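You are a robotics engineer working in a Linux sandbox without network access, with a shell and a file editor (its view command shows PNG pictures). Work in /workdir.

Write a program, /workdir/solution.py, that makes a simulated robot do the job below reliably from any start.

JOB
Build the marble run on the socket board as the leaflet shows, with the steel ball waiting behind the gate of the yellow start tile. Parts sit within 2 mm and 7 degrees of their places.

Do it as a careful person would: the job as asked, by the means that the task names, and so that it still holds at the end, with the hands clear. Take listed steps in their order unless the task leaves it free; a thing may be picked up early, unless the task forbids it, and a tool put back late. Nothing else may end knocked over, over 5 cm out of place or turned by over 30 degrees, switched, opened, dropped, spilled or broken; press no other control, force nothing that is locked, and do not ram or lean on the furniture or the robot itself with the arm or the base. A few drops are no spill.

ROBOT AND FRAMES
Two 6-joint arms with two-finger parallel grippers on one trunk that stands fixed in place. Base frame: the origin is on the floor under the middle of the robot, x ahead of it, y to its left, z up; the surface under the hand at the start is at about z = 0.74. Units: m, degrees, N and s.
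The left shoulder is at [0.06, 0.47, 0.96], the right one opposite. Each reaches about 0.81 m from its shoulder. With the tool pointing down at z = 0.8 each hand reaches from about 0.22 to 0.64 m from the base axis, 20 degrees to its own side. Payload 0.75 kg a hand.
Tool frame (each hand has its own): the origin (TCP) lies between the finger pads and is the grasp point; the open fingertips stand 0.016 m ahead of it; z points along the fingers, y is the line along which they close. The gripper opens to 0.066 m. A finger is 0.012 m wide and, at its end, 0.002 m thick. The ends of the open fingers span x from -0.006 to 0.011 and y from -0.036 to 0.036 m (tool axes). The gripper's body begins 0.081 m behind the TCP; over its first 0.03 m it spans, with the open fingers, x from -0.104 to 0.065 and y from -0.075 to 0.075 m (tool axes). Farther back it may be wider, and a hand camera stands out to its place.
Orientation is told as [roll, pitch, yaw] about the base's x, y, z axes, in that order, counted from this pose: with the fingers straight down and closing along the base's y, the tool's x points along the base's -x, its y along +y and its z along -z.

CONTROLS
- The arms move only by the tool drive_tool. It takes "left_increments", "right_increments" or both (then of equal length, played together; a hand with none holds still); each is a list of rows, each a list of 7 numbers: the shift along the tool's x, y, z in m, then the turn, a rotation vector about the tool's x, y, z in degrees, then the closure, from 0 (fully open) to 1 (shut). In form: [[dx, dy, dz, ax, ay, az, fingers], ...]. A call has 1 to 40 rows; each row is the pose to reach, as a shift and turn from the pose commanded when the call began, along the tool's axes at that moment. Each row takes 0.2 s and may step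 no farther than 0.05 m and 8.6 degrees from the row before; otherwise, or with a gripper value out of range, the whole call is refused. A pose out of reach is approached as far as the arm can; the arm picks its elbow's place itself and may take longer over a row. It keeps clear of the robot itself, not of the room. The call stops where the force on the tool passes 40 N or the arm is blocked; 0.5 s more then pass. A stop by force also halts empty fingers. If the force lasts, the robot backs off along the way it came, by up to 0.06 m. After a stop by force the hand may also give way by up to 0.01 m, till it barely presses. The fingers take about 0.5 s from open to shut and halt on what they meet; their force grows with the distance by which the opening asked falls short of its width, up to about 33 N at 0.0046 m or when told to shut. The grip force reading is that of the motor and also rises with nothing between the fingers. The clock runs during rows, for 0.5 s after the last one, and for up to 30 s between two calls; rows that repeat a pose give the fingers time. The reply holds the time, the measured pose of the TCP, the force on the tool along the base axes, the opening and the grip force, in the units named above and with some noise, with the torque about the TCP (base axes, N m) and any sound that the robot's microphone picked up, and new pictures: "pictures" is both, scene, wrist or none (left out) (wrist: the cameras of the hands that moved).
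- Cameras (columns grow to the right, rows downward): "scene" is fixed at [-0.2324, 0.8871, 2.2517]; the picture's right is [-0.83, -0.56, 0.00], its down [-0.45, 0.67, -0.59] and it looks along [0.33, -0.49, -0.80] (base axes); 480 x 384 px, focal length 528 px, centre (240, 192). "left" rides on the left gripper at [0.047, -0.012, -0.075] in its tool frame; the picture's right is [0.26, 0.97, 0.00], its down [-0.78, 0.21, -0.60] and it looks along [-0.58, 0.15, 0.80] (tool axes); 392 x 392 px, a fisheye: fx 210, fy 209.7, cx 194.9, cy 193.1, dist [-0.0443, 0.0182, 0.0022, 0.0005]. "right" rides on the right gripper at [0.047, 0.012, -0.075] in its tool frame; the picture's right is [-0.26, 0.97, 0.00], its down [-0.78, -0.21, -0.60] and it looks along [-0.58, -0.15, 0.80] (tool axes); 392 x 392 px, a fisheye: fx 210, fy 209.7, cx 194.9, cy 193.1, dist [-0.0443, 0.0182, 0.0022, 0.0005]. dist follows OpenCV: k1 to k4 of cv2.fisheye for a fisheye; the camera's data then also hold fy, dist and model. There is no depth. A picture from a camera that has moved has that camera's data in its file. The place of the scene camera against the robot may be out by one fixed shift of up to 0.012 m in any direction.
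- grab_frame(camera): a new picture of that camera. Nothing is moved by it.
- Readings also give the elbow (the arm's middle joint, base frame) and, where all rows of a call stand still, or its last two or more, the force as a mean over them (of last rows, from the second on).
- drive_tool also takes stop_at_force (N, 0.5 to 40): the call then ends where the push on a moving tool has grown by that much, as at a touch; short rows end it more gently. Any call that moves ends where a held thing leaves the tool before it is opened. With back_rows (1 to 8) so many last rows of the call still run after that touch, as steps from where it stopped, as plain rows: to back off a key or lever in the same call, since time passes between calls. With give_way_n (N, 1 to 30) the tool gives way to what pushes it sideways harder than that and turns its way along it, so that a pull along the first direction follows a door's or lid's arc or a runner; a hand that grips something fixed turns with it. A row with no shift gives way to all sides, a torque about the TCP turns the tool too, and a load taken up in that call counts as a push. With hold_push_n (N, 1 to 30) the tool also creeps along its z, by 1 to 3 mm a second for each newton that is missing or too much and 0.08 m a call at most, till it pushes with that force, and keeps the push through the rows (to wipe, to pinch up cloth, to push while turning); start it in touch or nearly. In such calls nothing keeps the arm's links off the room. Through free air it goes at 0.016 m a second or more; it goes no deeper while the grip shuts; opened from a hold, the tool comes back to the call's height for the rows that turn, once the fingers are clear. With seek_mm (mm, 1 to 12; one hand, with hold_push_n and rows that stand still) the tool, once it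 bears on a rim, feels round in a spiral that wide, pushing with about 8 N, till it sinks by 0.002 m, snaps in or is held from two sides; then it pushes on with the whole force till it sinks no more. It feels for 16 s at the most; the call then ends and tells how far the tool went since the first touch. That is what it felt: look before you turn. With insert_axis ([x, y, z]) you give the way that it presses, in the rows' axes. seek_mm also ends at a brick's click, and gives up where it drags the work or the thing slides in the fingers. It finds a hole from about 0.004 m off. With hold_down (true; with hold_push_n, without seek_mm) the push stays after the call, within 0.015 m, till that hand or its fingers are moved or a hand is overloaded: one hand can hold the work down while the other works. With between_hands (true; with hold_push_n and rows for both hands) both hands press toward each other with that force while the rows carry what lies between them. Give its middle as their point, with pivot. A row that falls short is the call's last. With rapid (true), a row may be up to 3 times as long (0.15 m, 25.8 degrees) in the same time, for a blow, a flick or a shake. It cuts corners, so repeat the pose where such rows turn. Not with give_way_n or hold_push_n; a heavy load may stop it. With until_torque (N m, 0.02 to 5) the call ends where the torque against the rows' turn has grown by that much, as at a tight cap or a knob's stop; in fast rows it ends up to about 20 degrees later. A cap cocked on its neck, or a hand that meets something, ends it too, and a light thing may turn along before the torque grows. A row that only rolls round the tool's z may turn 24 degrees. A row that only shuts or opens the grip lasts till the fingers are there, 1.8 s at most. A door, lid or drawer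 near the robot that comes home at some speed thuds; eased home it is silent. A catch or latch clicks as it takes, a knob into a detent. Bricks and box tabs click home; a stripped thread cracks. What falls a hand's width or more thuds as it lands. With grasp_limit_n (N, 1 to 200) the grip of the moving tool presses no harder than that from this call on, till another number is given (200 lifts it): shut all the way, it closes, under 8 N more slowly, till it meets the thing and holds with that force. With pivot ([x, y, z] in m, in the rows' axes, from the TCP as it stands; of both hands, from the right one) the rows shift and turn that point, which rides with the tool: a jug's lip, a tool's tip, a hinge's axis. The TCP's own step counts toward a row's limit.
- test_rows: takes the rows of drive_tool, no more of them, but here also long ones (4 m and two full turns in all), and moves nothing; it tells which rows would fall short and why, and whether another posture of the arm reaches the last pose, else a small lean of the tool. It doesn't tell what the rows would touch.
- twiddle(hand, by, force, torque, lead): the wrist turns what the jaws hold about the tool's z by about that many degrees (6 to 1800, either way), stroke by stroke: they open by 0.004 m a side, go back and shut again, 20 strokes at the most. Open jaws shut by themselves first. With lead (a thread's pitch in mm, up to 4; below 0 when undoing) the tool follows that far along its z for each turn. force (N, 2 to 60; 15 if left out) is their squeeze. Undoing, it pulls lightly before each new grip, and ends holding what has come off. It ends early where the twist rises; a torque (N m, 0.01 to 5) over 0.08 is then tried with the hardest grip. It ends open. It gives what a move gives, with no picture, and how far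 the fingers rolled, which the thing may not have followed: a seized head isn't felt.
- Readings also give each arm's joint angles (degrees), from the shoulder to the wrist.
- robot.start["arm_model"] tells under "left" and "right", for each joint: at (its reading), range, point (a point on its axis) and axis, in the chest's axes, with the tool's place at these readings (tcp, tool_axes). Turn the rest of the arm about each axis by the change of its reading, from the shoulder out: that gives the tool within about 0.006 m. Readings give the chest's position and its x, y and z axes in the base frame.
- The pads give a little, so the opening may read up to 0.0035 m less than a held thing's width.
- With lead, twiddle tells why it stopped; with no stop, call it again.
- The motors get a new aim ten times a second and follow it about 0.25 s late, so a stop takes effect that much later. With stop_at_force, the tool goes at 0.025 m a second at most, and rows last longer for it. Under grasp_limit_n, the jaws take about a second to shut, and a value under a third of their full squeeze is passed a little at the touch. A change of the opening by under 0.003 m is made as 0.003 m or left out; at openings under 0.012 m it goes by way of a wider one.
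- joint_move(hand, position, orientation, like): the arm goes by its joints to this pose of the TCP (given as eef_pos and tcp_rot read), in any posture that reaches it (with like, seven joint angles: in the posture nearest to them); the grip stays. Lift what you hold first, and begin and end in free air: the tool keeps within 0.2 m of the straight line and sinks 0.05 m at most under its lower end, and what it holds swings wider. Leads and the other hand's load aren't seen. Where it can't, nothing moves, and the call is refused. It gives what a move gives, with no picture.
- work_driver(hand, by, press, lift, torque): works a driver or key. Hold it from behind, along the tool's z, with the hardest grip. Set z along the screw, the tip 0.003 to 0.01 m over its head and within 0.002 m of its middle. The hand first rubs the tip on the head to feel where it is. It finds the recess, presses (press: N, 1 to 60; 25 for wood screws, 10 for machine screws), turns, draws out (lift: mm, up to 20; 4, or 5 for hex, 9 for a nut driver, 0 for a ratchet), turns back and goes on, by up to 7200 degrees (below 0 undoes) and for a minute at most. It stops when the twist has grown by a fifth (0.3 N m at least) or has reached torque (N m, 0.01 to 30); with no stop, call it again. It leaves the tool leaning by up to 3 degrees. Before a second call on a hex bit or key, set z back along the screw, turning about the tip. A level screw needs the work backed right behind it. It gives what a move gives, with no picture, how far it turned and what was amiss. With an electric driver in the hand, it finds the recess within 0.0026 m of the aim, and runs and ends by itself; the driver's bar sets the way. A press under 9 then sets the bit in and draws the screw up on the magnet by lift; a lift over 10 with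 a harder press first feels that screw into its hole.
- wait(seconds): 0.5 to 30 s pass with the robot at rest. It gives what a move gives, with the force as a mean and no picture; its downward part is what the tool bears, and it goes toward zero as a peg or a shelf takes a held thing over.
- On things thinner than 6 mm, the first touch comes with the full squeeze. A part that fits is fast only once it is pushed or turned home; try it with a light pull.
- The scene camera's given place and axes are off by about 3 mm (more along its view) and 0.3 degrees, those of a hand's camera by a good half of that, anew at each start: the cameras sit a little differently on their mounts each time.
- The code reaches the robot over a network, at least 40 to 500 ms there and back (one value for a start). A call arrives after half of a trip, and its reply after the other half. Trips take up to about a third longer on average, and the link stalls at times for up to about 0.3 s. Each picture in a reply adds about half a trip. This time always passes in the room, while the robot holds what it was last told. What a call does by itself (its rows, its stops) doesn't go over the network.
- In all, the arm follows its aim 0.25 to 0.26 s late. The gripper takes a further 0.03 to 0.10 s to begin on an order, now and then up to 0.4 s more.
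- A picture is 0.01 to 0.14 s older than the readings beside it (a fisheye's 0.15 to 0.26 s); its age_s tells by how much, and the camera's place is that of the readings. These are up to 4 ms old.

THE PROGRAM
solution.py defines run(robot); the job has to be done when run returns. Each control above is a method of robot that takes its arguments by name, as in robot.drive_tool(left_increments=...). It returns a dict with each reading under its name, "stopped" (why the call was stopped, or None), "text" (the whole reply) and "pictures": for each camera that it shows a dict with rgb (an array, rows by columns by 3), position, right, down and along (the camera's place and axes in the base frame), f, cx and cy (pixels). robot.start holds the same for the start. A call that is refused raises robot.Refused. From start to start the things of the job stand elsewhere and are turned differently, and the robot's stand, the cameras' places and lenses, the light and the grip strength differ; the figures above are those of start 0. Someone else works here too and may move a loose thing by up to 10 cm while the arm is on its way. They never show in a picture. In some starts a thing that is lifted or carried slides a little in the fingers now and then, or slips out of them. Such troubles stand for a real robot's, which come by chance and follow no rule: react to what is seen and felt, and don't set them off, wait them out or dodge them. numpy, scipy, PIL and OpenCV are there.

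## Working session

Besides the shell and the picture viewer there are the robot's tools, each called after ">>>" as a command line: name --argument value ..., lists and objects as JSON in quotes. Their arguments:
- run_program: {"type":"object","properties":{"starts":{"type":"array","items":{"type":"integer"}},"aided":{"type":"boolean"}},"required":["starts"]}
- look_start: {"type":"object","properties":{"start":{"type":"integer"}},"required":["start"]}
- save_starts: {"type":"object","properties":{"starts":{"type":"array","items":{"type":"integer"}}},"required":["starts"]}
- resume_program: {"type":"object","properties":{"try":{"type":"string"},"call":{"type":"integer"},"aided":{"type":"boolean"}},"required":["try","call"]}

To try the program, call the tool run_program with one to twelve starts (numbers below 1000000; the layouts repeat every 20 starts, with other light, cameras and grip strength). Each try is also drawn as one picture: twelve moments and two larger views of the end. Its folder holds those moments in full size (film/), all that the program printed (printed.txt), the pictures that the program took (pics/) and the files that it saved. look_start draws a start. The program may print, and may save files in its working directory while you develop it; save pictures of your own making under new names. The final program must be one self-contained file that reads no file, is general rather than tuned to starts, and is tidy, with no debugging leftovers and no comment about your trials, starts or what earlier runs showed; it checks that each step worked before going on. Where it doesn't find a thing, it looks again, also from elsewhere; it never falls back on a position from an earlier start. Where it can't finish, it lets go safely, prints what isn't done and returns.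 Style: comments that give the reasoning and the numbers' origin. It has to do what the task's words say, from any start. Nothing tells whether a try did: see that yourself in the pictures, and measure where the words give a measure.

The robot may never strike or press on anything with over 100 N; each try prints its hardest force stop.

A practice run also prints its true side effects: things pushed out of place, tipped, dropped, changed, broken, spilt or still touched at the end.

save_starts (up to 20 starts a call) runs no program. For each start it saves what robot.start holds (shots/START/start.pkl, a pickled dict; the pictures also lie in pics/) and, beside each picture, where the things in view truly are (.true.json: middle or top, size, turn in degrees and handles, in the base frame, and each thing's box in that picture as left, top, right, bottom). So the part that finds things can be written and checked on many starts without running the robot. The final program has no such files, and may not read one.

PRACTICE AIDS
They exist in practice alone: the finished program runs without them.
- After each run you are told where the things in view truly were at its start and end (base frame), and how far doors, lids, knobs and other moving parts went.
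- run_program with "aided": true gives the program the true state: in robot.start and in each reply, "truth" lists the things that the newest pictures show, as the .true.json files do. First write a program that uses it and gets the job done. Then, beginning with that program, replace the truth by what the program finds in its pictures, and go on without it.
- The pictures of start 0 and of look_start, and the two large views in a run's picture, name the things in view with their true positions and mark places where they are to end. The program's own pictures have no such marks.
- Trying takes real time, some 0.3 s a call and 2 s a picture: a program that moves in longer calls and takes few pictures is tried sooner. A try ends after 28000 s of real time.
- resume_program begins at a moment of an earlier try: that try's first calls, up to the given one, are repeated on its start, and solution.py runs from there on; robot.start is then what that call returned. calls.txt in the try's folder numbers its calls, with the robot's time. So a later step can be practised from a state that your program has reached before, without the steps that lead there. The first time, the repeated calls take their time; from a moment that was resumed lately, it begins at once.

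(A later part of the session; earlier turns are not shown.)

```bash
cd /workdir && cat src/70_job.py
```

```text
# --------------------------------------------------------------------------
# The job
# --------------------------------------------------------------------------

SAFE_Z = TABLE_Z + 0.15   # a TCP at this height keeps the hand and its load over the finished run
MOST_CARRIES = 70         # the 16 parts take up to about 26, counting those to places in between
MOST_REPEATS = 4          # of the same trouble at the same step


class Builder:
    def __init__(self, robot):
        self.calibration = Calibration()
        self.arms = [Arm(robot, side, self.calibration) for side in ("right", "left")]
        self.busy = list(self.arms)   # the arms that are not parked
        self.site = self.planner = None
        self.load = None              # the part in the fingers

    # Getting about

    def rise(self, arm):
        """Go straight up out of the work."""
        if arm.tool[2, 3] < SAFE_Z - 0.01:
            arm.move(shift(z=SAFE_Z - arm.tool[2, 3]) @ arm.tool)

    def park(self, arm):
        self.rise(arm)
        spot = shoulder(arm.side) + (0.28, -0.06 * SIDE[arm.side], 0.0)
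        arm.swing(arm.linkage.solve(tool_pose(spot, bearing(arm.side, spot))))
        self.busy.remove(arm)

    def engage(self, arm):
        """Only one arm is over the table at a time."""
        for other in list(self.busy):
            if other is not arm:
                self.park(other)
        self.busy = [arm]

    def travel(self, arm, goal):
        """Go to a pose near the work, as low as is safe, since a part that slips from a low hand stays upright."""
        self.engage(arm)
        points, load = hand_points(arm.gap), self.load
        if load:
            points = np.r_[points, carry(load.held, load.kind.hull)]
        start = arm.tool
        for height in np.arange(min(start[2, 3], goal[2, 3]), SAFE_Z + 0.05, 0.01):
            up, over = (shift(z=max(0, height - pose[2, 3])) @ pose for pose in (start, goal))
            path = arm.sweep(up, over, 0.15 if load else 0.25)
            tools = np.array([arm.linkage.tool(q) for q in path])
            # On the way the joints trail their commands by up to a centimetre.
            if self.site.is_clear(carry(tools, points), 15 * MM, 11 * MM, load, TRAY_Z, leaflet=False).all():
                break
        rising = arm.straight(start, up, 0.1) if up[2, 3] > start[2, 3] else []
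        sinking = arm.straight(over, goal, 0.1) if over[2, 3] > goal[2, 3] else []
        arm.follow(rising + rising[-1:] + path + path[-1:] + sinking)

    @staticmethod
    def reachable_view(arm, spot, twist, tilt, roll=0.0):
        """A tool pose at the spot, twisted from the arm's bearing; drawn back or righted as far as the arm needs."""
        heading = bearing(arm.side, spot)
        changes = sorted(itertools.product(range(25), range(9)), key=lambda change: change[0] + 2 * change[1])
        for back, righted in changes:
            position = spot - 0.01 * back * np.array([np.cos(heading), np.sin(heading), 0])
            pose = tool_pose(position, heading + twist, tilt - 5 * DEG * righted, roll)
            if arm.can_reach(pose, 2 * DEG):
                return pose
        raise Trouble(f"the {arm.side} arm finds no pose to look from")

    # Finding things

    def find_board(self, arm, built=()):
        """Find the board from high up, trying several poses."""
        self.engage(arm)
        self.rise(arm)
        s = SIDE[arm.side]
        for x, y, z, tilt in ((0.42, 0.08, 0.96, 22), (0.36, 0.1, 1.0, 10), (0.46, 0.2, 0.98, 25), (0.38, -0.02, 1.0, 30)):
            arm.swing(arm.linkage.solve(tool_pose((x, s * y, z), -s * 15 * DEG, tilt * DEG)))
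            fit = search_board(arm.look(), built)
            if fit:
                return fit
        raise Trouble("the socket board was not found")

    def calibrate(self, arm):
        """Look at the board from postures like those of the work, the first of them well above it."""
        fit = self.find_board(arm)
        mount = find_mount(arm.side, [arm.picture, arm.robot.start["pictures"][arm.side]], arm.gap)
        fit = fit._replace(pose=arm.tool @ mount @ inv(arm.tool @ arm.mount) @ fit.pose)
        arm.mount = mount
        s, missed = SIDE[arm.side], 0
        self.note_board(arm, fit)
        middle = self.calibration.board[:3, 3]
        for forward, out, up, twist, tilt, roll in (
                (0.0, 0.08, 0.12, 20, 15, 0), (-0.01, 0.12, 0.06, -50, 0, 0), (-0.02, 0.1, 0.05, 90, 0, 0),
                (0.0, 0.03, 0.05, 0, 33, 0), (0.03, 0.09, 0.04, 30, 15, -15), (-0.14, 0.22, 0.07, 0, 15, 0)):
            pose = self.reachable_view(arm, middle + (forward, s * out, up), s * twist * DEG, tilt * DEG, s * roll * DEG)
            arm.follow(arm.sweep(arm.tool, pose))
            fit = fit_edges(arm.look(), self.calibration.board, SOCKET_EDGES, slack(10, 10, 3, 3), (10, 7, 5, 3, 2, 1.5))
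            if fit.holds(0.8, 60):
                self.note_board(arm, fit)
            elif (missed := missed + 1) > 1:
                raise Trouble("the board is not where it was")

    def note_board(self, arm, fit):
        self.calibration.add(arm.side, arm.q, fit)
        # Six errors of one standard deviation each come to 2.5.
        if self.calibration.worst_miss() > 15:
            raise Trouble("the board has moved between two pictures")

    def survey_views(self, arm):
        """Yield pictures of the arm's side of the table, its tray first."""
        s = SIDE[arm.side]
        for forward, out in ((-0.06, 0.33), (0.06, 0.33), (0.02, 0.1), (-0.12, 0.1), (0.0, 0.24), (0.0, 0.45), (-0.14, 0.4)):
            self.engage(arm)
            self.rise(arm)
            spot = np.array([self.site.board[0, 3] + forward, s * out, BOARD_Z + 0.15])
            arm.follow(arm.sweep(arm.tool, self.reachable_view(arm, spot, -bearing(arm.side, spot), 10 * DEG)))
            yield arm.look()

    def find(self, kind):
        """The loose parts of a kind.  The arm on whose side they are laid out looks first, and at all of its tray."""
        site = self.site
        if site.missing(kind) > 0:
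            neighbours = [other for other in KINDS if (other is RISER) == (kind is RISER)]
            views = itertools.chain(*map(self.survey_views, self.arms[::-1] if kind is RISER else self.arms))
            for number, shot in enumerate(views):
                site.scan(shot, neighbours)
                if all(site.missing(other) <= 0 for other in (neighbours if number < 1 else [kind])):
                    break
        parts = [part for part in site.loose if part.kind is kind]
        if not parts:
            # What doesn't show from high up may yet show from close by.
            parts = [part for part in site.doubtful if part.kind is kind][-1:]
            site.loose += parts
        if not parts:
            raise Trouble(f"no {kind.name} was found")
        # One that lies on the board or close by would be in the way.
        return [part for part in parts if apart(part.pose, site.board) < 0.19] or parts

    def sight(self, shot, part):
        """A loose part's pose, close to where it was last seen; a slight lean is more likely the picture's than its own."""
        lean, yaw = (2, 10) if isinstance(part.kind, Disc) else (0.5, 3)
        fit = locate(shot.behind(self.site.solids(part)), part.kind, part.pose, slack(3, 1.5, lean, yaw), slack(5, 5, 10, 2 * yaw))
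        if not fit.holds(part.kind.likely):
            raise Trouble(f"the {part.kind.name} is no longer where it was seen")
        return fit.pose if lean_of(fit.pose) > 4 * DEG else level(*fit.pose[:3, 3], yaw_of(fit.pose))

    def range_ball(self, arm, shot, ball):
        """The ball is too small to tell its height by its size; a second line of sight tells it to about 1 mm."""
        hover = arm.tool
        views = [hover @ shift(-15 * MM, side * 26 * MM) for side in (-1, 1)]
        views = [view for view in views if arm.can_reach(view) and self.site.hand_is_clear(view[None], arm.gap, ball)[0]]
        if views:
            arm.move(views[0])
            second = arm.look()
            seen = self.sight(second, ball)
            height = min(np.arange(TABLE_Z + 4 * MM, TABLE_Z + 35 * MM, 0.25 * MM),
                         key=lambda z: apart(shot.along_sight(ball.pose, z), second.along_sight(seen, z)))
            # If that about agrees with where it was thought to lie, the two are equally good.
            agrees = abs(height - ball.pose[2, 3]) < 4 * MM
            ball.pose = shot.along_sight(ball.pose, (height + ball.pose[2, 3]) / 2 if agrees else height)
            arm.move(hover)

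    def sight_load(self, arm, shot):
        """See how the part sits in the fingers now."""
        part = self.load
        if not part.kind.fills(arm.gap):
            raise Trouble(f"the {part.kind.name} has slipped out")
        # The ball mirrors the black fingers, and can't slide far without falling.
        if part.kind is not BALL:
            fit = locate_held(shot, part.kind, arm.tool, part.held)
            if not fit.holds(0.58):
                raise Trouble(f"the {part.kind.name} is not seen in the fingers")
            part.held = inv(arm.tool) @ fit.pose
        part.pose = arm.tool @ part.held

    # Carrying one part

    def approach(self, parts, step):
        """Hover over a part as last seen from there, and return the plan for it."""
        looked = None
        for _ in range(5):
            leg = self.planner.best_leg(parts, self.site.board @ step.seat())
            part, arm, kind = leg.part, leg.arm, leg.part.kind
            hover = shift(z=HOVER) @ part.pose @ leg.grip
            if looked is arm and apart(hover, arm.tool) < 12 * MM and angle_between(hover, arm.tool) < 12 * DEG:
                return leg
            arm.closure = 1 - kind.opening / FULL_GAP
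            self.travel(arm, hover)
            shot = arm.look()
            part.pose = self.sight(shot, part)
            if kind is BALL:
                self.range_ball(arm, shot, part)
            parts, looked = [part], arm
        raise Trouble(f"the {kind.name} does not stay put")

    @staticmethod
    def straddle(arm, kind, grip):
        """Bring the open fingers down beside a part."""
        # Just over the part the fingers are centred, so that neither comes down on it.
        entry = drawn_back(grip, 11 * MM)
        arm.move(entry, speed=0.06)
        if np.abs(to_step(inv(entry @ PINCH) @ arm.tool @ PINCH)[:2]).max() > 1.3 * MM:
            arm.line_up(PINCH, entry @ PINCH, slack(0.8, 1, 3, 3), -1 * MM, tries=5)
        arm.move(grip, speed=0.04)
        for _ in range(2):
            high = (arm.tool @ PINCH - grip @ PINCH)[2, 3]
            if abs(high) > 1.0 * MM:
                arm.lower(high)
        if (arm.tool @ PINCH - grip @ PINCH)[2, 3] > 4 * MM:
            raise Trouble(f"the fingers do not get down beside the {kind.name}")

    def pick(self, leg):
        """Take the part and lift it."""
        part, arm, kind = leg.part, leg.arm, leg.part.kind
        self.straddle(arm, kind, part.pose @ leg.grip)
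        part.held, part.taken_at = inv(arm.tool) @ part.pose, arm.tool
        arm.set_gap(0)
        if not kind.fills(arm.gap):
            raise Trouble(f"the fingers missed the {kind.name}")
        self.load = part
        arm.move(shift(z=HOVER) @ arm.tool, speed=0.06)
        self.sight_load(arm, arm.look())

    def put_down(self, leg):
        """Leave the part at a place in between; there a millimetre more or less doesn't matter."""
        part, arm = leg.part, leg.arm
        self.travel(arm, shift(z=HOVER) @ leg.goal @ inv(part.held))
        self.sight_load(arm, arm.look())
        arm.move(shift(z=2.5 * MM) @ leg.goal @ inv(part.held), speed=0.04)
        arm.lower((arm.tool @ part.held - leg.goal)[2, 3] - 0.5 * MM)
        part.pose = level(*(arm.tool @ part.held)[:2, 3], leg.goal[2, 3], yaw_of(arm.tool @ part.held))
        self.let_go(arm)

    def insert(self, leg, step):
        """Line the part up over its seat and let it drop in.

        Pushed down in the fingers, a part goes in only if it is right to half a millimetre, and
        may shove the loose board; let go just over its seat, it finds its way from 2 mm off.
        """
        part, arm, kind, site = leg.part, leg.arm, leg.part.kind, self.site
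        way = inv(site.board @ step.seat()) @ leg.goal
        above = kind.guided + kind.width / 2 * np.sin(lean_of(way)) - kind.drop + 3.5 * MM
        step.tries += 1
        self.travel(arm, shift(z=HOVER) @ leg.goal @ inv(part.held))
        for attempt in range(9):
            shot = arm.look()
            self.sight_load(arm, shot)
            goal = shift(z=kind.drop) @ site.track_seat(shot.behind(kind.solids(part.pose)), step) @ way
            miss = to_step(inv(goal) @ part.pose)
            high = (part.pose - goal)[2, 3]
            if high < kind.within[2] and norm(np.delete(miss / kind.within, 2)) < 2 + 0.3 * attempt:
                self.let_go(arm)
                return
            if high > 10 * MM or norm(miss[:2]) > 4 * MM or norm(miss[3:]) > 6 * DEG:
                if high < above:
                    arm.lower(high - above)
                arm.move(shift(z=above) @ goal @ inv(part.held), speed=0.05)
            arm.line_up(part.held, goal, kind.within, above)
            arm.lower((arm.tool @ part.held - goal)[2, 3])
        raise Trouble(f"the {kind.name} does not line up with its seat")

    def let_go(self, arm):
        arm.set_gap(self.load.kind.opening)
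        self.load = None
        arm.move(drawn_back(arm.tool, HOVER), speed=0.05)

    def check(self, arm, step):
        """Look at a step's seat, and count the step as built if its part sits there; returns the part's fit, if it is seen."""
        site, kind = self.site, step.kind
        shot = arm.look()
        step.pose = None
        seat = site.track_seat(shot.behind(kind.solids(site.board @ step.seat())), step)
        fit = locate(shot.behind(site.solids()), kind, seat, kind.play, slack(4, 4, 10, 60 if isinstance(kind, Disc) else 4))
        seat = kind.turned_like(seat, fit.pose)
        miss = to_step(inv(seat) @ fit.pose)
        # At an empty seat about 40 % of the edges match by chance, and more where the fit is free to roam.
        if fit.holds(0.6) and kind.sits(miss):
            step.pose = inv(site.board) @ seat @ level(miss[0], miss[1], 0, miss[5])
        elif not fit.holds(kind.likely + 0.05) or miss[2] < -6 * MM and isinstance(kind, Disc):   # the riser under it
            return None
        return fit

    def carry(self, step):
        """Take a part to a step's seat, or on its way there."""
        leg = self.approach(self.find(step.kind), step)
        self.pick(leg)
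        if not leg.final:
            self.put_down(leg)
            return
        self.insert(leg, step)
        self.site.loose.remove(leg.part)
        self.check(leg.arm, step)
        if step.pose is None:
            self.examine(step, [leg.arm.tool])

    # Putting things right

    def examine(self, step, views=()):
        """Check a step from close by, and from up to three sides before giving it up."""
        views, askew = list(views), []
        while len(views) < 3:
            arm, view = self.planner.view(step.kind, self.site.board @ step.seat(), views)
            views.append(view)
            arm.closure = 1 - step.kind.opening / FULL_GAP
            self.travel(arm, view)
            fit = self.check(arm, step)
            if step.pose is not None:
                return
            askew += [fit] if fit else []
        if askew:
            print(f"{step.name}: it lies askew")
            self.site.loose.append(Part(step.kind, max(askew, key=lambda fit: 2 * fit.matched - fit.shown).pose))

    def straighten(self, step):
        """Look at a tile, and turn it back if a rail has twisted it; each socket of its tower has 4 degrees of play."""
        site, kind = self.site, step.kind
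        arm, grip = self.planner.grip_in_place(step)
        arm.closure = 1 - kind.opening / FULL_GAP
        for attempt in range(4):
            self.travel(arm, shift(z=HOVER) @ site.board @ step.pose @ grip)
            shot = arm.look()
            site.track_board(shot, step.pose[:3, 3])
            seen = site.track_tile(shot, step, slack(1, 0.3, 0.3, 5))
            twist = yaw_of(inv(step.nominal) @ step.pose)
            if not seen or abs(twist) < (3.5 + 0.7 * attempt) * DEG:
                return
            if attempt < 3:
                tile = site.board @ step.pose
                self.straddle(arm, kind, tile @ grip)
                arm.set_gap(0)
                arm.move(tile @ turn("z", -twist) @ inv(tile) @ arm.tool, speed=0.02)
                arm.set_gap(kind.opening)
                arm.move(shift(z=HOVER) @ arm.tool, speed=0.05)
                step.pose = step.pose @ turn("z", -twist)
        print(f"{step.name}: it stays twisted by {twist / DEG:.0f} degrees")

    def inspect(self):
        """Check each part that has none on it, from the top down, and the seat that a part was last brought to."""
        for step in reversed(self.site.steps):
            if step.tries and all(under.pose is not None for under in step.rests_on) and not self.site.is_covered(step):
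                self.examine(step)

    def free_hands(self):
        """Put what is still held back where it was taken, open the fingers and get clear."""
        for arm in self.busy:
            if self.load and self.load.kind.fills(arm.gap):
                try:
                    arm.move(shift(z=HOVER / 2) @ arm.tool, speed=0.05)
                    self.travel(arm, shift(z=HOVER) @ self.load.taken_at)
                    arm.move(shift(z=2 * MM) @ self.load.taken_at, speed=0.03)
                except Trouble as trouble:
                    print(f"Putting the {self.load.kind.name} back: {trouble}")
            if self.load:
                self.load.pose, self.load = self.load.taken_at @ self.load.held, None
            arm.set_gap(min(FULL_GAP, arm.gap + 10 * MM))
            self.rise(arm)

    def recover(self):
        """Whatever went wrong, anything may have moved: find the board, check the run, and forget the loose parts."""
        site = self.site
        self.free_hands()
        site.doubtful, site.loose = site.doubtful + site.loose, []
        board = self.find_board(self.busy[0], [(step.kind, step.pose) for step in site.built()]).pose
        site.board = level(*board[:2, 3], self.calibration.board[2, 3], yaw_of(board))
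        site.track_board(self.busy[0].shot())
        self.inspect()

    # The whole job

    def prepare(self):
        self.calibration.reset()
        for arm in self.arms:
            self.calibrate(arm)
        self.site = Site(self.calibration.board)
        self.planner = Planner(self.site, self.arms)

    def build(self):
        troubles, troubled = Counter(), False
        for _ in range(MOST_CARRIES):
            try:
                if self.site is None:
                    self.prepare()
                elif troubled:
                    self.recover()
                troubled = False
                if self.site.next_step():
                    self.carry(self.site.next_step())
                if not self.site.next_step():
                    for step in self.site.steps:
                        if isinstance(step.kind, Tile):
                            self.straighten(step)
                    self.inspect()
                if not self.site.next_step():
                    return
            except Trouble as trouble:
                print(f"Trouble: {trouble}")
                troubled = True
                key = str(trouble), self.site and self.site.next_step()
                troubles[key] += 1
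                if troubles[key] == MOST_REPEATS:
                    return

    def finish(self):
        """Leave the hands empty and clear of the table, and tell what is missing."""
        try:
            self.free_hands()
            for arm in list(self.busy):
                self.park(arm)
        except Trouble as trouble:
            print(f"The hands may not be clear: {trouble}")
        if self.site is None:
            print("Not done: nothing is built")
        elif self.site.next_step():
            print("Not done: " + "; ".join(step.name for step in self.site.steps if step.pose is None))


def run(robot):
    builder = Builder(robot)
    try:
        builder.build()
    finally:
        builder.finish()
```

```bash
cd /workdir && cat src/45_parts.py
```

```text
# --------------------------------------------------------------------------
# The parts.  Sizes are in mm here, fitted to hand pictures from several sides.
# --------------------------------------------------------------------------

STOREY = 10 * MM    # the body of a riser or tile
PEG = 3 * MM        # the hexagonal peg under it, and the depth of a socket

Solid = namedtuple("Solid", "middle radius low high")   # an upright cylinder


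def mm_line(start, end, count, across=(0, 1, 0), grows=ANY):
    return line(np.array(start) * MM, np.array(end) * MM, across, grows, count)


def mm_arc(radius, z, count, first=0.0, last=360.0, middle=(0, 0), grows=ANY):
    return arc(radius * MM, z * MM, grows, count, first, last, np.array(middle) * MM)


def grip_pose(heading, tilt, roll, depth, offset=0.0):
    """The tool with the lower corner of its 10.4 mm wide fingertips this far under the origin (degrees and mm).

    With an offset, the tool is shifted along its x.
    """
    lean = np.sin(tilt * DEG)
    beyond = (depth - 5.2 * abs(lean) - offset * lean) / np.cos(tilt * DEG)
    return tool_pose((0, 0, 0), heading * DEG, tilt * DEG, roll * DEG) @ shift(offset * MM, 0, beyond * MM) @ inv(PINCH)


class Kind:
    """What a sort of part looks like, and how it can be held."""

    name = ""
    period = 2 * np.pi   # after this turn it looks and fits the same
    stands = 0.0         # its origin's height over a flat top that it lies on
    sinks = PEG          # how much lower it can lie on the board, in a socket
    laid_out = 0.0       # its origin's height over the table as it is laid out
    face = 0.0           # the height, over its origin, of what is seen from above
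    width = 0.0          # between the fingers
    opening = FULL_GAP   # of the fingers as they come and go
    cylinders = ()       # x, y, radius, bottom and top of the cylinders that it is made of
    cell = 2 * MM        # of the plan in which it is sought
    stencil_yaws = (0.0,)
    freedom = np.ones(6)   # which of the six numbers of its pose a picture tells
    blur = 0.0           # evens out glints before its edges are fitted
    contrast = 0.3       # the least difference of its tint between it and its surroundings
    distinct = -1.0      # the same, for each of its pairs of zones by itself
    sure = 0.8           # the least share of its edges that match where it is found anew
    likely = 0.68        # the same, where it is expected
    drop = 2.5 * MM      # how far over its seat it is let go
    guided = PEG         # below this height over its seat it can touch the seat's sides
    within = slack(0.5, 1.5, 1.5, 1)   # how well it is lined up before that
    play = slack(1.5, 1.5, 2, 5)       # how far from its seat it may be seen when it sits there

    def __init__(self):
        poses, awkwardness = zip(*self.list_grips())
        self.grips, self.awkwardness = np.array(poses), np.array(awkwardness)
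        self.size = max(np.hypot(x, y) + radius for x, y, radius, _, _ in self.cylinders)
        # Points around its underside, to keep it off things while it is carried.
        self.hull = np.concatenate([mm_arc(radius, -self.stands / MM, int(radius / 2) + 1, middle=(x, y)).points
                                    for x, y, radius, _, _ in self.cylinders])

    def list_grips(self):
        """Yield each pose of the tool in the part's axes, with a cost for how awkward it is."""
        raise NotImplementedError

    def tint(self, rgb):
        """How much each cell of a plan has of the part's look, from 0 to 1; steel is grey, and unlike the ground around it."""
        ground = cv2.medianBlur(np.uint8(np.clip(rgb, 0, 255)), 45)
        blueness = rgb[..., 2] / (rgb[..., 0] + 5)
        return ramp(norm(rgb - ground, axis=-1), 20, 110) * ramp(blueness, 0.65, 0.8) * ramp(blueness, 1.7, 1.4)

    def zones(self, x, y):
        """Pairs of zones around its origin (x and y in mm): the first has that look, the second has not."""
        raise NotImplementedError

    def outline(self, eye):
        """The edges that fix its place, for a camera at this point of its own axes."""
        raise NotImplementedError

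    def edges(self, eye):
        """All of its edges."""
        return self.outline(eye)

    def looks(self):
        """Itself, and what else it may look like."""
        return [self]

    def solids(self, pose):
        for x, y, radius, low, high in np.array(self.cylinders) * MM:
            middle = carry(pose, (x, y, 0))
            yield Solid(middle[:2], radius, middle[2] + low, middle[2] + high)

    def seatings(self):
        """Each way to let it go over a seat, in the seat's axes, with a cost."""
        return [(turn("z", yaw), 0.0) for yaw in np.arange(0, 2 * np.pi - 1e-6, self.period)]

    def fills(self, gap):
        """Whether fingers shut to this gap hold it; the pads give up to 3.5 mm."""
        return -4.5 * MM < gap - self.width < 2 * MM

    def sits(self, miss):
        """Whether it is in its place when seen this step off it: a peg that has missed lies 3 mm high, or leans by 5 degrees."""
        return norm(miss[:2]) < 2.5 * MM and abs(miss[2]) < 1.8 * MM and norm(miss[3:5]) < 2.5 * DEG and abs(miss[5]) < 12 * DEG

    def turned_like(self, seat, pose):
        """Of the ways to sit on a seat, the one nearest to a pose."""
        yaw = yaw_of(inv(seat) @ pose)
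        return seat @ turn("z", yaw - wrap(yaw, self.period))


class Disc(Kind):
    """A riser or tile; its origin is the middle of the face that it stands on, above its peg."""

    radius = 29.5
    stands = PEG
    laid_out = 7 * MM
    face = STOREY
    contrast = 0.2
    ports = ()       # directions of its pockets, in degrees
    rim = None       # the top edge of its wall
    inner = None     # the edges that fix its turn

    def __init__(self):
        self.width = 2 * self.radius * MM
        self.cylinders = ((0, 0, self.radius - 0.3, 0, 9.5),) + self.cylinders
        super().__init__()

    def list_grips(self):
        for heading, tilt in itertools.product(range(0, 360, 5), range(0, 46, 5)):
            # A finger is 10 degrees wide to each side at the rim, and a pocket 13.
            if all(abs(wrap(heading + 90 - port, 180)) >= 30 for port in self.ports):
                # The fingertips' middle is 4 to 5.5 mm up its wall, so that their lower corner stays clear.
                pose = shift(z=(4 + 2 * np.sin(tilt * DEG)) * MM) @ tool_pose((0, 0, 0), heading * DEG, tilt * DEG)
                # Beyond 30 degrees the camera sees its top at a very flat angle.
                yield pose @ inv(PINCH), (tilt / 25) ** 2 + (tilt / 30) ** 6

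    def zones(self, x, y):
        distance = np.hypot(x, y) - self.radius
        return [(distance < -3, (distance > 4) & (distance < 10))]

    def edges(self, eye):
        return self.outline(eye) + self.inner


class Riser(Disc):
    name = "teal riser"
    radius = 22.5
    period = 60 * DEG
    rim = mm_arc(22.35, 10, 36, grows=-RED)
    inner = hexagon(14.95 * MM, STOREY, GREEN, 5)
    within = slack(0.5, 1.5, 1.5, 1.3)

    def tint(self, rgb):
        return ramp(1 - rgb[..., 0] / (rgb[..., 1:].min(-1) + 5), 0.15, 0.35)

    def outline(self, eye):
        """Both edges of the white ring, which reaches 1.3 mm down the wall."""
        faces = ((eye - self.rim.points) * self.rim.across).sum(1) > 0
        outer = Edges(self.rim.points - np.outer(faces, (0, 0, 1.3 * MM)), *self.rim.fields()[1:])
        return outer + mm_arc(20.7, 10, 36, grows=RED)


def pocket_edges(port):
    """The top of the 13.6 mm wide pocket that takes a rail's end."""
    return joined(mm_line((23, y, 10), (28.3, y, 10), 3) for y in (-6.8, 6.8)).at(turn("z", port * DEG))


class Tile(Disc):
    def outline(self, eye):
        """The wall's top, and its foot where it faces the camera; neither where the two can't be told apart."""
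        sight = eye - self.rim.points
        wall = self.rim.points[:, 2] * (sight * self.rim.across).sum(1) / norm(sight, axis=1)
        foot = Edges(self.rim.points * (1, 1, 0), *self.rim.fields()[1:])
        return self.rim[(wall < 0.4 * MM) | (wall > 2.2 * MM)] + foot[wall > 2.2 * MM]


class Bend(Tile):
    name = "white bend tile"
    ports = (180, 60)
    rim = mm_arc(29.5, 10, 32, 196, 404) + mm_arc(29.5, 10, 14, 76, 164)
    inner = joined([pocket_edges(180), pocket_edges(60)]
                   + [mm_arc(36.95 + side, 10, 12, 272, 328, (-21.33, 36.95)) for side in (-6.66, 6.66)])

    def tint(self, rgb):
        return ramp(rgb.min(-1), 100, 170)


class Catch(Tile):
    name = "orange catch tile"
    ports = (180,)
    rim = mm_arc(29.5, 10, 44, -164, 164)
    inner = joined([mm_arc(19.4, 10, 28, -155, 155)] + [mm_line((-19, y, 10), (-28.3, y, 10), 7) for y in (-6.8, 6.8)])

    def tint(self, rgb):
        red, green, blue = np.moveaxis(rgb + 5, -1, 0)
        return ramp(green / red, 0.72, 0.6) * ramp(blue / red, 0.55, 0.42)


class Start(Tile):
    """Its half away from the pocket is 6 mm higher and carries the gate's button."""

    name = "yellow start tile"
    ports = (0,)
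    cylinders = ((-15, 0, 14, 0, 15.5), (-9, 17, 10, 0, 15.5), (-10, -16.7, 5.5, 0, 23.3))
    rim = mm_arc(29.5, 16, 24, 92, 268) + mm_arc(29.5, 10, 9, 16, 76) + mm_arc(29.5, 10, 9, -76, -16)
    inner = joined([pocket_edges(0), mm_arc(6.6, 16, 6, 90, 270, (-15.5, 0)), mm_arc(5.8, 23.8, 12, middle=(-10, -16.7))]
                   + [mm_line((1.75, 8 * s, 16), (1.75, 28.5 * s, 16), 6, (1, 0, 0))
                      + mm_line((-14, 6.6 * s, 16), (1, 6.6 * s, 16), 5)
                      + mm_line((8, 6 * s, 10), (21, 6.8 * s, 10), 4) for s in (-1, 1)])

    def tint(self, rgb):
        red, green, blue = np.moveaxis(rgb + 5, -1, 0)
        return ramp(green / red, 0.6, 0.72) * ramp(blue / green, 0.55, 0.4)


class Rail(Kind):
    """Two steel rods, joined near each end by a cream plate with cheeks; its origin lies between the rods."""

    period = np.pi
    stands = 3.2 * MM
    sinks = 0.0
    laid_out = 14 * MM   # on two supports
    width = 12.6 * MM
    opening = 27 * MM
    cell = 1 * MM
    stencil_yaws = np.arange(0, 180, 4) * DEG
    blur = 0.5 * MM
    distinct = 0.2
    sure = 0.75
    likely = 0.6
    drop = 4 * MM
    guided = 7 * MM
    cheek_ends = (-1, 1)   # the ends whose cheeks are brighter than the ground

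    def __init__(self, name, half, holds, middle_plate=()):
        self.name, self.half, self.holds = name, half, holds
        self.plate_ends = (half - 8.3, half - 17) + middle_plate
        self.within = np.array([0.8 * MM, 0.5 * MM, 2.5 * MM, 6 * DEG, 1.5 / half, 0.5 / half])
        self.play = np.array([1.5 * MM, 1 * MM, 1.5 * MM, 2 * DEG, 1.5 / half, 1 * DEG])
        self.cylinders = tuple((x, 0, 7, -3, 2) for x in np.linspace(7 - half, half - 7, int(half / 4)))
        super().__init__()

    def list_grips(self):
        for x, heading, tilt, roll, depth in itertools.product(
                self.holds, (0, 180), range(-40, 41, 5), range(-15, 16, 5), (5.5, 4.5, 3.2)):
            # Rolled fingers meet one rod nearer to their tips.
            spare = depth - 6.3 * abs(np.sin(roll * DEG))
            if spare >= 2.5:
                # Tilted toward its camera, the hand looks straight down; the other way, it soon sees the far end edge on.
                cost = (tilt / (50 if tilt < 0 else 16)) ** 2 + (roll / 9) ** 2 + (x / 30) ** 2 + (5.5 - spare) / 2
                yield shift(x * MM) @ grip_pose(heading, tilt, roll, depth), cost

    def seatings(self):
        """Let go with one rod low and over its place, it rolls flat in the pockets; that lets the hand reach farther."""
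        return [(flip @ shift(y=-np.sign(roll) * 5 * MM * (1 - np.cos(roll))) @ turn("x", roll), (roll / (16 * DEG)) ** 2)
                for flip, _ in super().seatings() for roll in np.arange(-30, 31, 6) * DEG]

    def sits(self, miss):
        """It has about 1.2 mm of play along the pockets; an end that has missed its pocket lies 4 mm too high or more."""
        beside, above = np.abs(miss[1:3]) + np.abs(miss[[5, 4]]) * self.half * MM
        return abs(miss[0]) < 2 * MM and beside < 1.6 * MM and above < 2.3 * MM

    def zones(self, x, y):
        """Each half by itself, so that the rods have to end where they should."""
        pairs = []
        for s in (-1, 1):
            inward, rods = self.half - s * x, np.abs(np.abs(y) - 5) < 1.1
            plate = np.any([np.abs(s * x - end + 4.35) < 6.5 for end in self.plate_ends[::2]], 0)
            between = (np.abs(y) < 1.6) & ~plate
            pairs += [(rods & (inward > 2) & (s * x > 0), between & (inward > 0) & (s * x > 0)),
                      (rods & (inward > 2) & (s * x > 0), (np.abs(np.abs(y) - 11.5) < 1.5) & (inward > 0) & (s * x > 0)),
                      (rods & (inward > 1) & (inward < 7), rods & (inward < -2.5) & (inward > -9))]
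        return pairs

    def outline(self, eye):
        """The plates' ends, the cheeks' bright tops and the rods' tips; few points on the rods' sides, which mirror the room."""
        pieces = [mm_line((s * x, -2.3, -1.8), (s * x, 2.3, -1.8), 4, (1, 0, 0)) for s in (-1, 1) for x in self.plate_ends]
        for s, side in itertools.product((-1, 1), repeat=2):
            pieces.append(mm_line((side * self.half, 5 * s - 0.4, 0), (side * self.half, 5 * s + 0.4, 0), 2, (1, 0, 0)))
            y = 7.45 * s + 0.8 * side
            pieces += [mm_line((end * (self.half - 9.2), y, 2.7), (end * (self.half - 18.6), y, 2.7), 4, (0, side, 0), -BRIGHT)
                       for end in self.cheek_ends]
            # A rod's outline lies to each side of its axis, across the line of sight; cheeks hide some of the outer one.
            across = unit(np.array([0, eye[2], 5 * s * MM - eye[1]]))
            point, length = np.array([0, 5 * s, 0]) + 1.3 * side * across, np.array([self.half - 1, 0, 0])
            rod = mm_line(point - length, point + length, int(self.half / 6), across)
            from_end = self.half - np.abs(rod.points[:, 0]) / MM
            pieces.append(rod[(side != s) | (from_end < 7) | (from_end > 21)])
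        return joined(pieces)

    def looks(self):
        """Over the white board the cheeks may be darker than the ground."""
        shaded = copy.copy(self)
        shaded.cheek_ends = ()
        return [self, shaded]


class Ball(Kind):
    name = "steel ball"
    period = 10 * DEG
    stands = 6.35 * MM
    laid_out = 17 * MM   # on a post
    width = 12.7 * MM
    opening = 20 * MM
    cylinders = ((0, 0, 6.35, -6, 6),)
    cell = 1 * MM
    freedom = np.array([1, 1, 0.1, 0.01, 0.01, 0.01])
    contrast = 0.4
    distinct = 0.5
    sure = 0.85
    likely = 0.55
    drop = guided = 5 * MM
    within = slack(0.8, 2, 5, 5)
    dip = 0.0            # how far under the level the edge of the ground lies that it mirrors

    def list_grips(self):
        for heading, tilt, depth in itertools.product(range(0, 360, 10), range(0, 46, 5), (3.4, 4.4)):
            # Tilted fingers take it nearer to their lower corner, which leaves more of them beyond its middle.
            pose = grip_pose(heading, tilt, 0, depth, -2.6 * np.sin(tilt * DEG))
            yield pose, (tilt / 30) ** 2 + (4.4 - depth)

    def zones(self, x, y):
        """Its surroundings on each side by themselves, since a rail's plate has rods on two sides only."""
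        distance, side = np.hypot(x, y), np.arctan2(y, x) // (60 * DEG) % 6
        return [(distance < 4.6, (distance > 7) & (distance < 11) & (side == k)) for k in range(6)]

    def outline(self, eye):
        """The horizon as the ball mirrors it: the room above is bluer than anything that the ball lies on."""
        normals = unit(unit(eye) + mm_arc(1, 0, 24).across * np.cos(self.dip) - (0, 0, np.sin(self.dip)))
        along = unit(np.roll(normals, -1, 0) - np.roll(normals, 1, 0))
        return Edges(self.stands * normals, along, np.cross(along, unit(eye)), -BLUE)

    def looks(self):
        """In a socket it mirrors the white board down to the socket's rim, 10 mm out and 6 mm down."""
        sunk = copy.copy(self)
        sunk.dip = 31 * DEG
        return [self, sunk]

    def seatings(self):
        """Let go a little up the groove, it rolls down to the gate."""
        return [(shift(-3.5 * MM) @ way, cost) for way, cost in super().seatings()]

    def sits(self, miss):
        return norm(miss[:3]) < 4.5 * MM

    def turned_like(self, seat, pose):
        return frame(pose[:3, :3], seat[:3, 3])


RISER, BEND, CATCH, START, BALL = Riser(), Bend(), Catch(), Start(), Ball()
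SHORT_RAIL = Rail("short track rail", 36.7, holds=(0,))
LONG_RAIL = Rail("long track rail", 66.7, holds=(-22, -14, 0, 14, 22), middle_plate=(3.8,))
KINDS = RISER, START, CATCH, BEND, LONG_RAIL, SHORT_RAIL, BALL   # large ones first, as they have bits like small ones


def eye_of(shot, pose):
    return carry(inv(pose), shot.eye[:3, 3])


def fits_near(shot, kind, guess, loose, axes):
    """Yield fits of a part: a disc's from the guess itself, then anything's from a search around it."""
    own = inv(axes) @ guess

    def settle(pose):
        expected = axes
        if isinstance(kind, Disc):
            outline = kind.outline(eye_of(shot, pose @ own)).at(own)
            pose = fit_edges(shot, pose, outline, np.r_[loose[:5], 0.1 * DEG], (3, 2)).pose
            swing = round(min(3 * loose[5], kind.period / 2) / DEG)
            yaws = np.arange(-swing, swing + 1) * DEG
            turns = own @ np.array([turn("z", yaw) for yaw in yaws]) @ inv(own)
            pose = pose @ turns[np.argmax(match_scores(shot, pose @ turns, kind.inner.at(own)) - 0.01 * (yaws / loose[5]) ** 2)]
            expected = axes @ own @ turn("z", yaw_of(inv(guess) @ pose @ own)) @ inv(own)
        fit = fit_edges(shot, pose, kind.edges(eye_of(shot, pose @ own)).at(own), loose, (2.5, 2, 1.5), expected)
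        return fit._replace(pose=fit.pose @ own)

    if isinstance(kind, Disc):
        yield settle(axes)
    yield settle(search(shot, axes, kind.edges(eye_of(shot, guess)).at(own), loose))


def locate(shot, kind, guess, *slacks, axes=None):
    """Fit a part near a guess, with each slack in turn till the fit is good; they are in its own axes, or in those given.

    One picture tells little about the distance along the line of sight, so a fit from farther off has to be clearly better.
    """
    if kind.blur:
        shot = shot.blurred(kind.blur * shot.focal[0] / norm(eye_of(shot, guess)))
    best = None
    for loose, look in itertools.product(slacks, kind.looks()):
        for fit in fits_near(shot, look, guess, loose * kind.freedom, guess if axes is None else axes):
            if best is None or 3 * fit.matched - fit.shown > 3 * best.matched - 0.85 * best.shown:
                best = fit
            if best.holds(0.88):
                return best
    return best


def locate_held(shot, kind, tool, held):
    """Fit a part in the fingers: it lies midway between them, but may have slid or swung in their plane."""
    pinch, guess = tool @ PINCH, tool @ held
    across = pinch[:3, 1]
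    forward = unit(np.cross(across, guess[:3, 2]))
    slacks = [np.array([3 * MM, 0.25 * MM, 3 * MM, 2 * DEG, 4 * DEG, 6 * DEG])]
    if isinstance(kind, Rail):
        # The flat fingers leave a rail hardly any turn about the upright.
        along, slacks[0][5] = forward * np.sign(forward @ guess[:3, 0]), 0.35 * DEG
        guess[:3, :3] = np.array([along, np.cross(guess[:3, 2], along), guess[:3, 2]]).T
        # Its distance and slope were seen better while it lay level, so those are kept if they will do.
        slacks.insert(0, np.array([0.25 * MM, 0.25 * MM, 0.25 * MM, 1 * DEG, 0.25 * DEG, 0.35 * DEG]))
    guess[:3, 3] -= across * (across @ (guess - pinch)[:3, 3])
    axes = frame(np.array([forward, across, np.cross(forward, across)]).T, pinch[:3, 3])
    return locate(shot, kind, guess, *slacks, axes=axes)


def spot(shot, kind, height):
    """Poses at this height at which the picture shows the kind's look in the kind's shape, the best first."""
    ahead = shot.eye[:3, 3] + (shot.eye[2, 3] - height) * shot.eye[:3, 2] / 4
    colours, shown, points = shot.plan(shift(ahead[0], ahead[1], height + kind.face), 0.24, kind.cell)
    tint = np.float32(np.where(shown, kind.tint(colours), 0))
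    x, y = plan_grid(kind.size + 15, kind.cell / MM)
    answers = []
    for yaw in kind.stencil_yaws:
        pairs = kind.zones(x * np.cos(yaw) + y * np.sin(yaw), y * np.cos(yaw) - x * np.sin(yaw))
        stencil = np.mean([inside / inside.sum() - outside / outside.sum() for inside, outside in pairs], 0)
        answers.append(cv2.filter2D(tint, -1, np.float32(stencil), borderType=cv2.BORDER_CONSTANT))
    answer, best_yaw = np.max(answers, 0), np.argmax(answers, 0)
    while answer.max() > kind.contrast:
        row, column = np.unravel_index(np.argmax(answer), answer.shape)
        yield level(*points[row, column, :2], height, kind.stencil_yaws[best_yaw[row, column]])
        cv2.circle(answer, (int(column), int(row)), int(kind.width / kind.cell), 0.0, -1)


def stands_out(shot, kind, pose):
    """The least contrast among a kind's pairs of zones at a pose; what is hidden counts against it."""
    reach = kind.size + 30
    colours, shown, _ = shot.plan(pose @ shift(z=kind.face), reach * MM, kind.cell)
    tint = kind.tint(colours)
    return min(np.where(shown, tint, 0)[inside].mean() - np.where(shown, tint, 1)[outside].mean()
               for inside, outside in kind.zones(*plan_grid(reach, kind.cell / MM)))
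```

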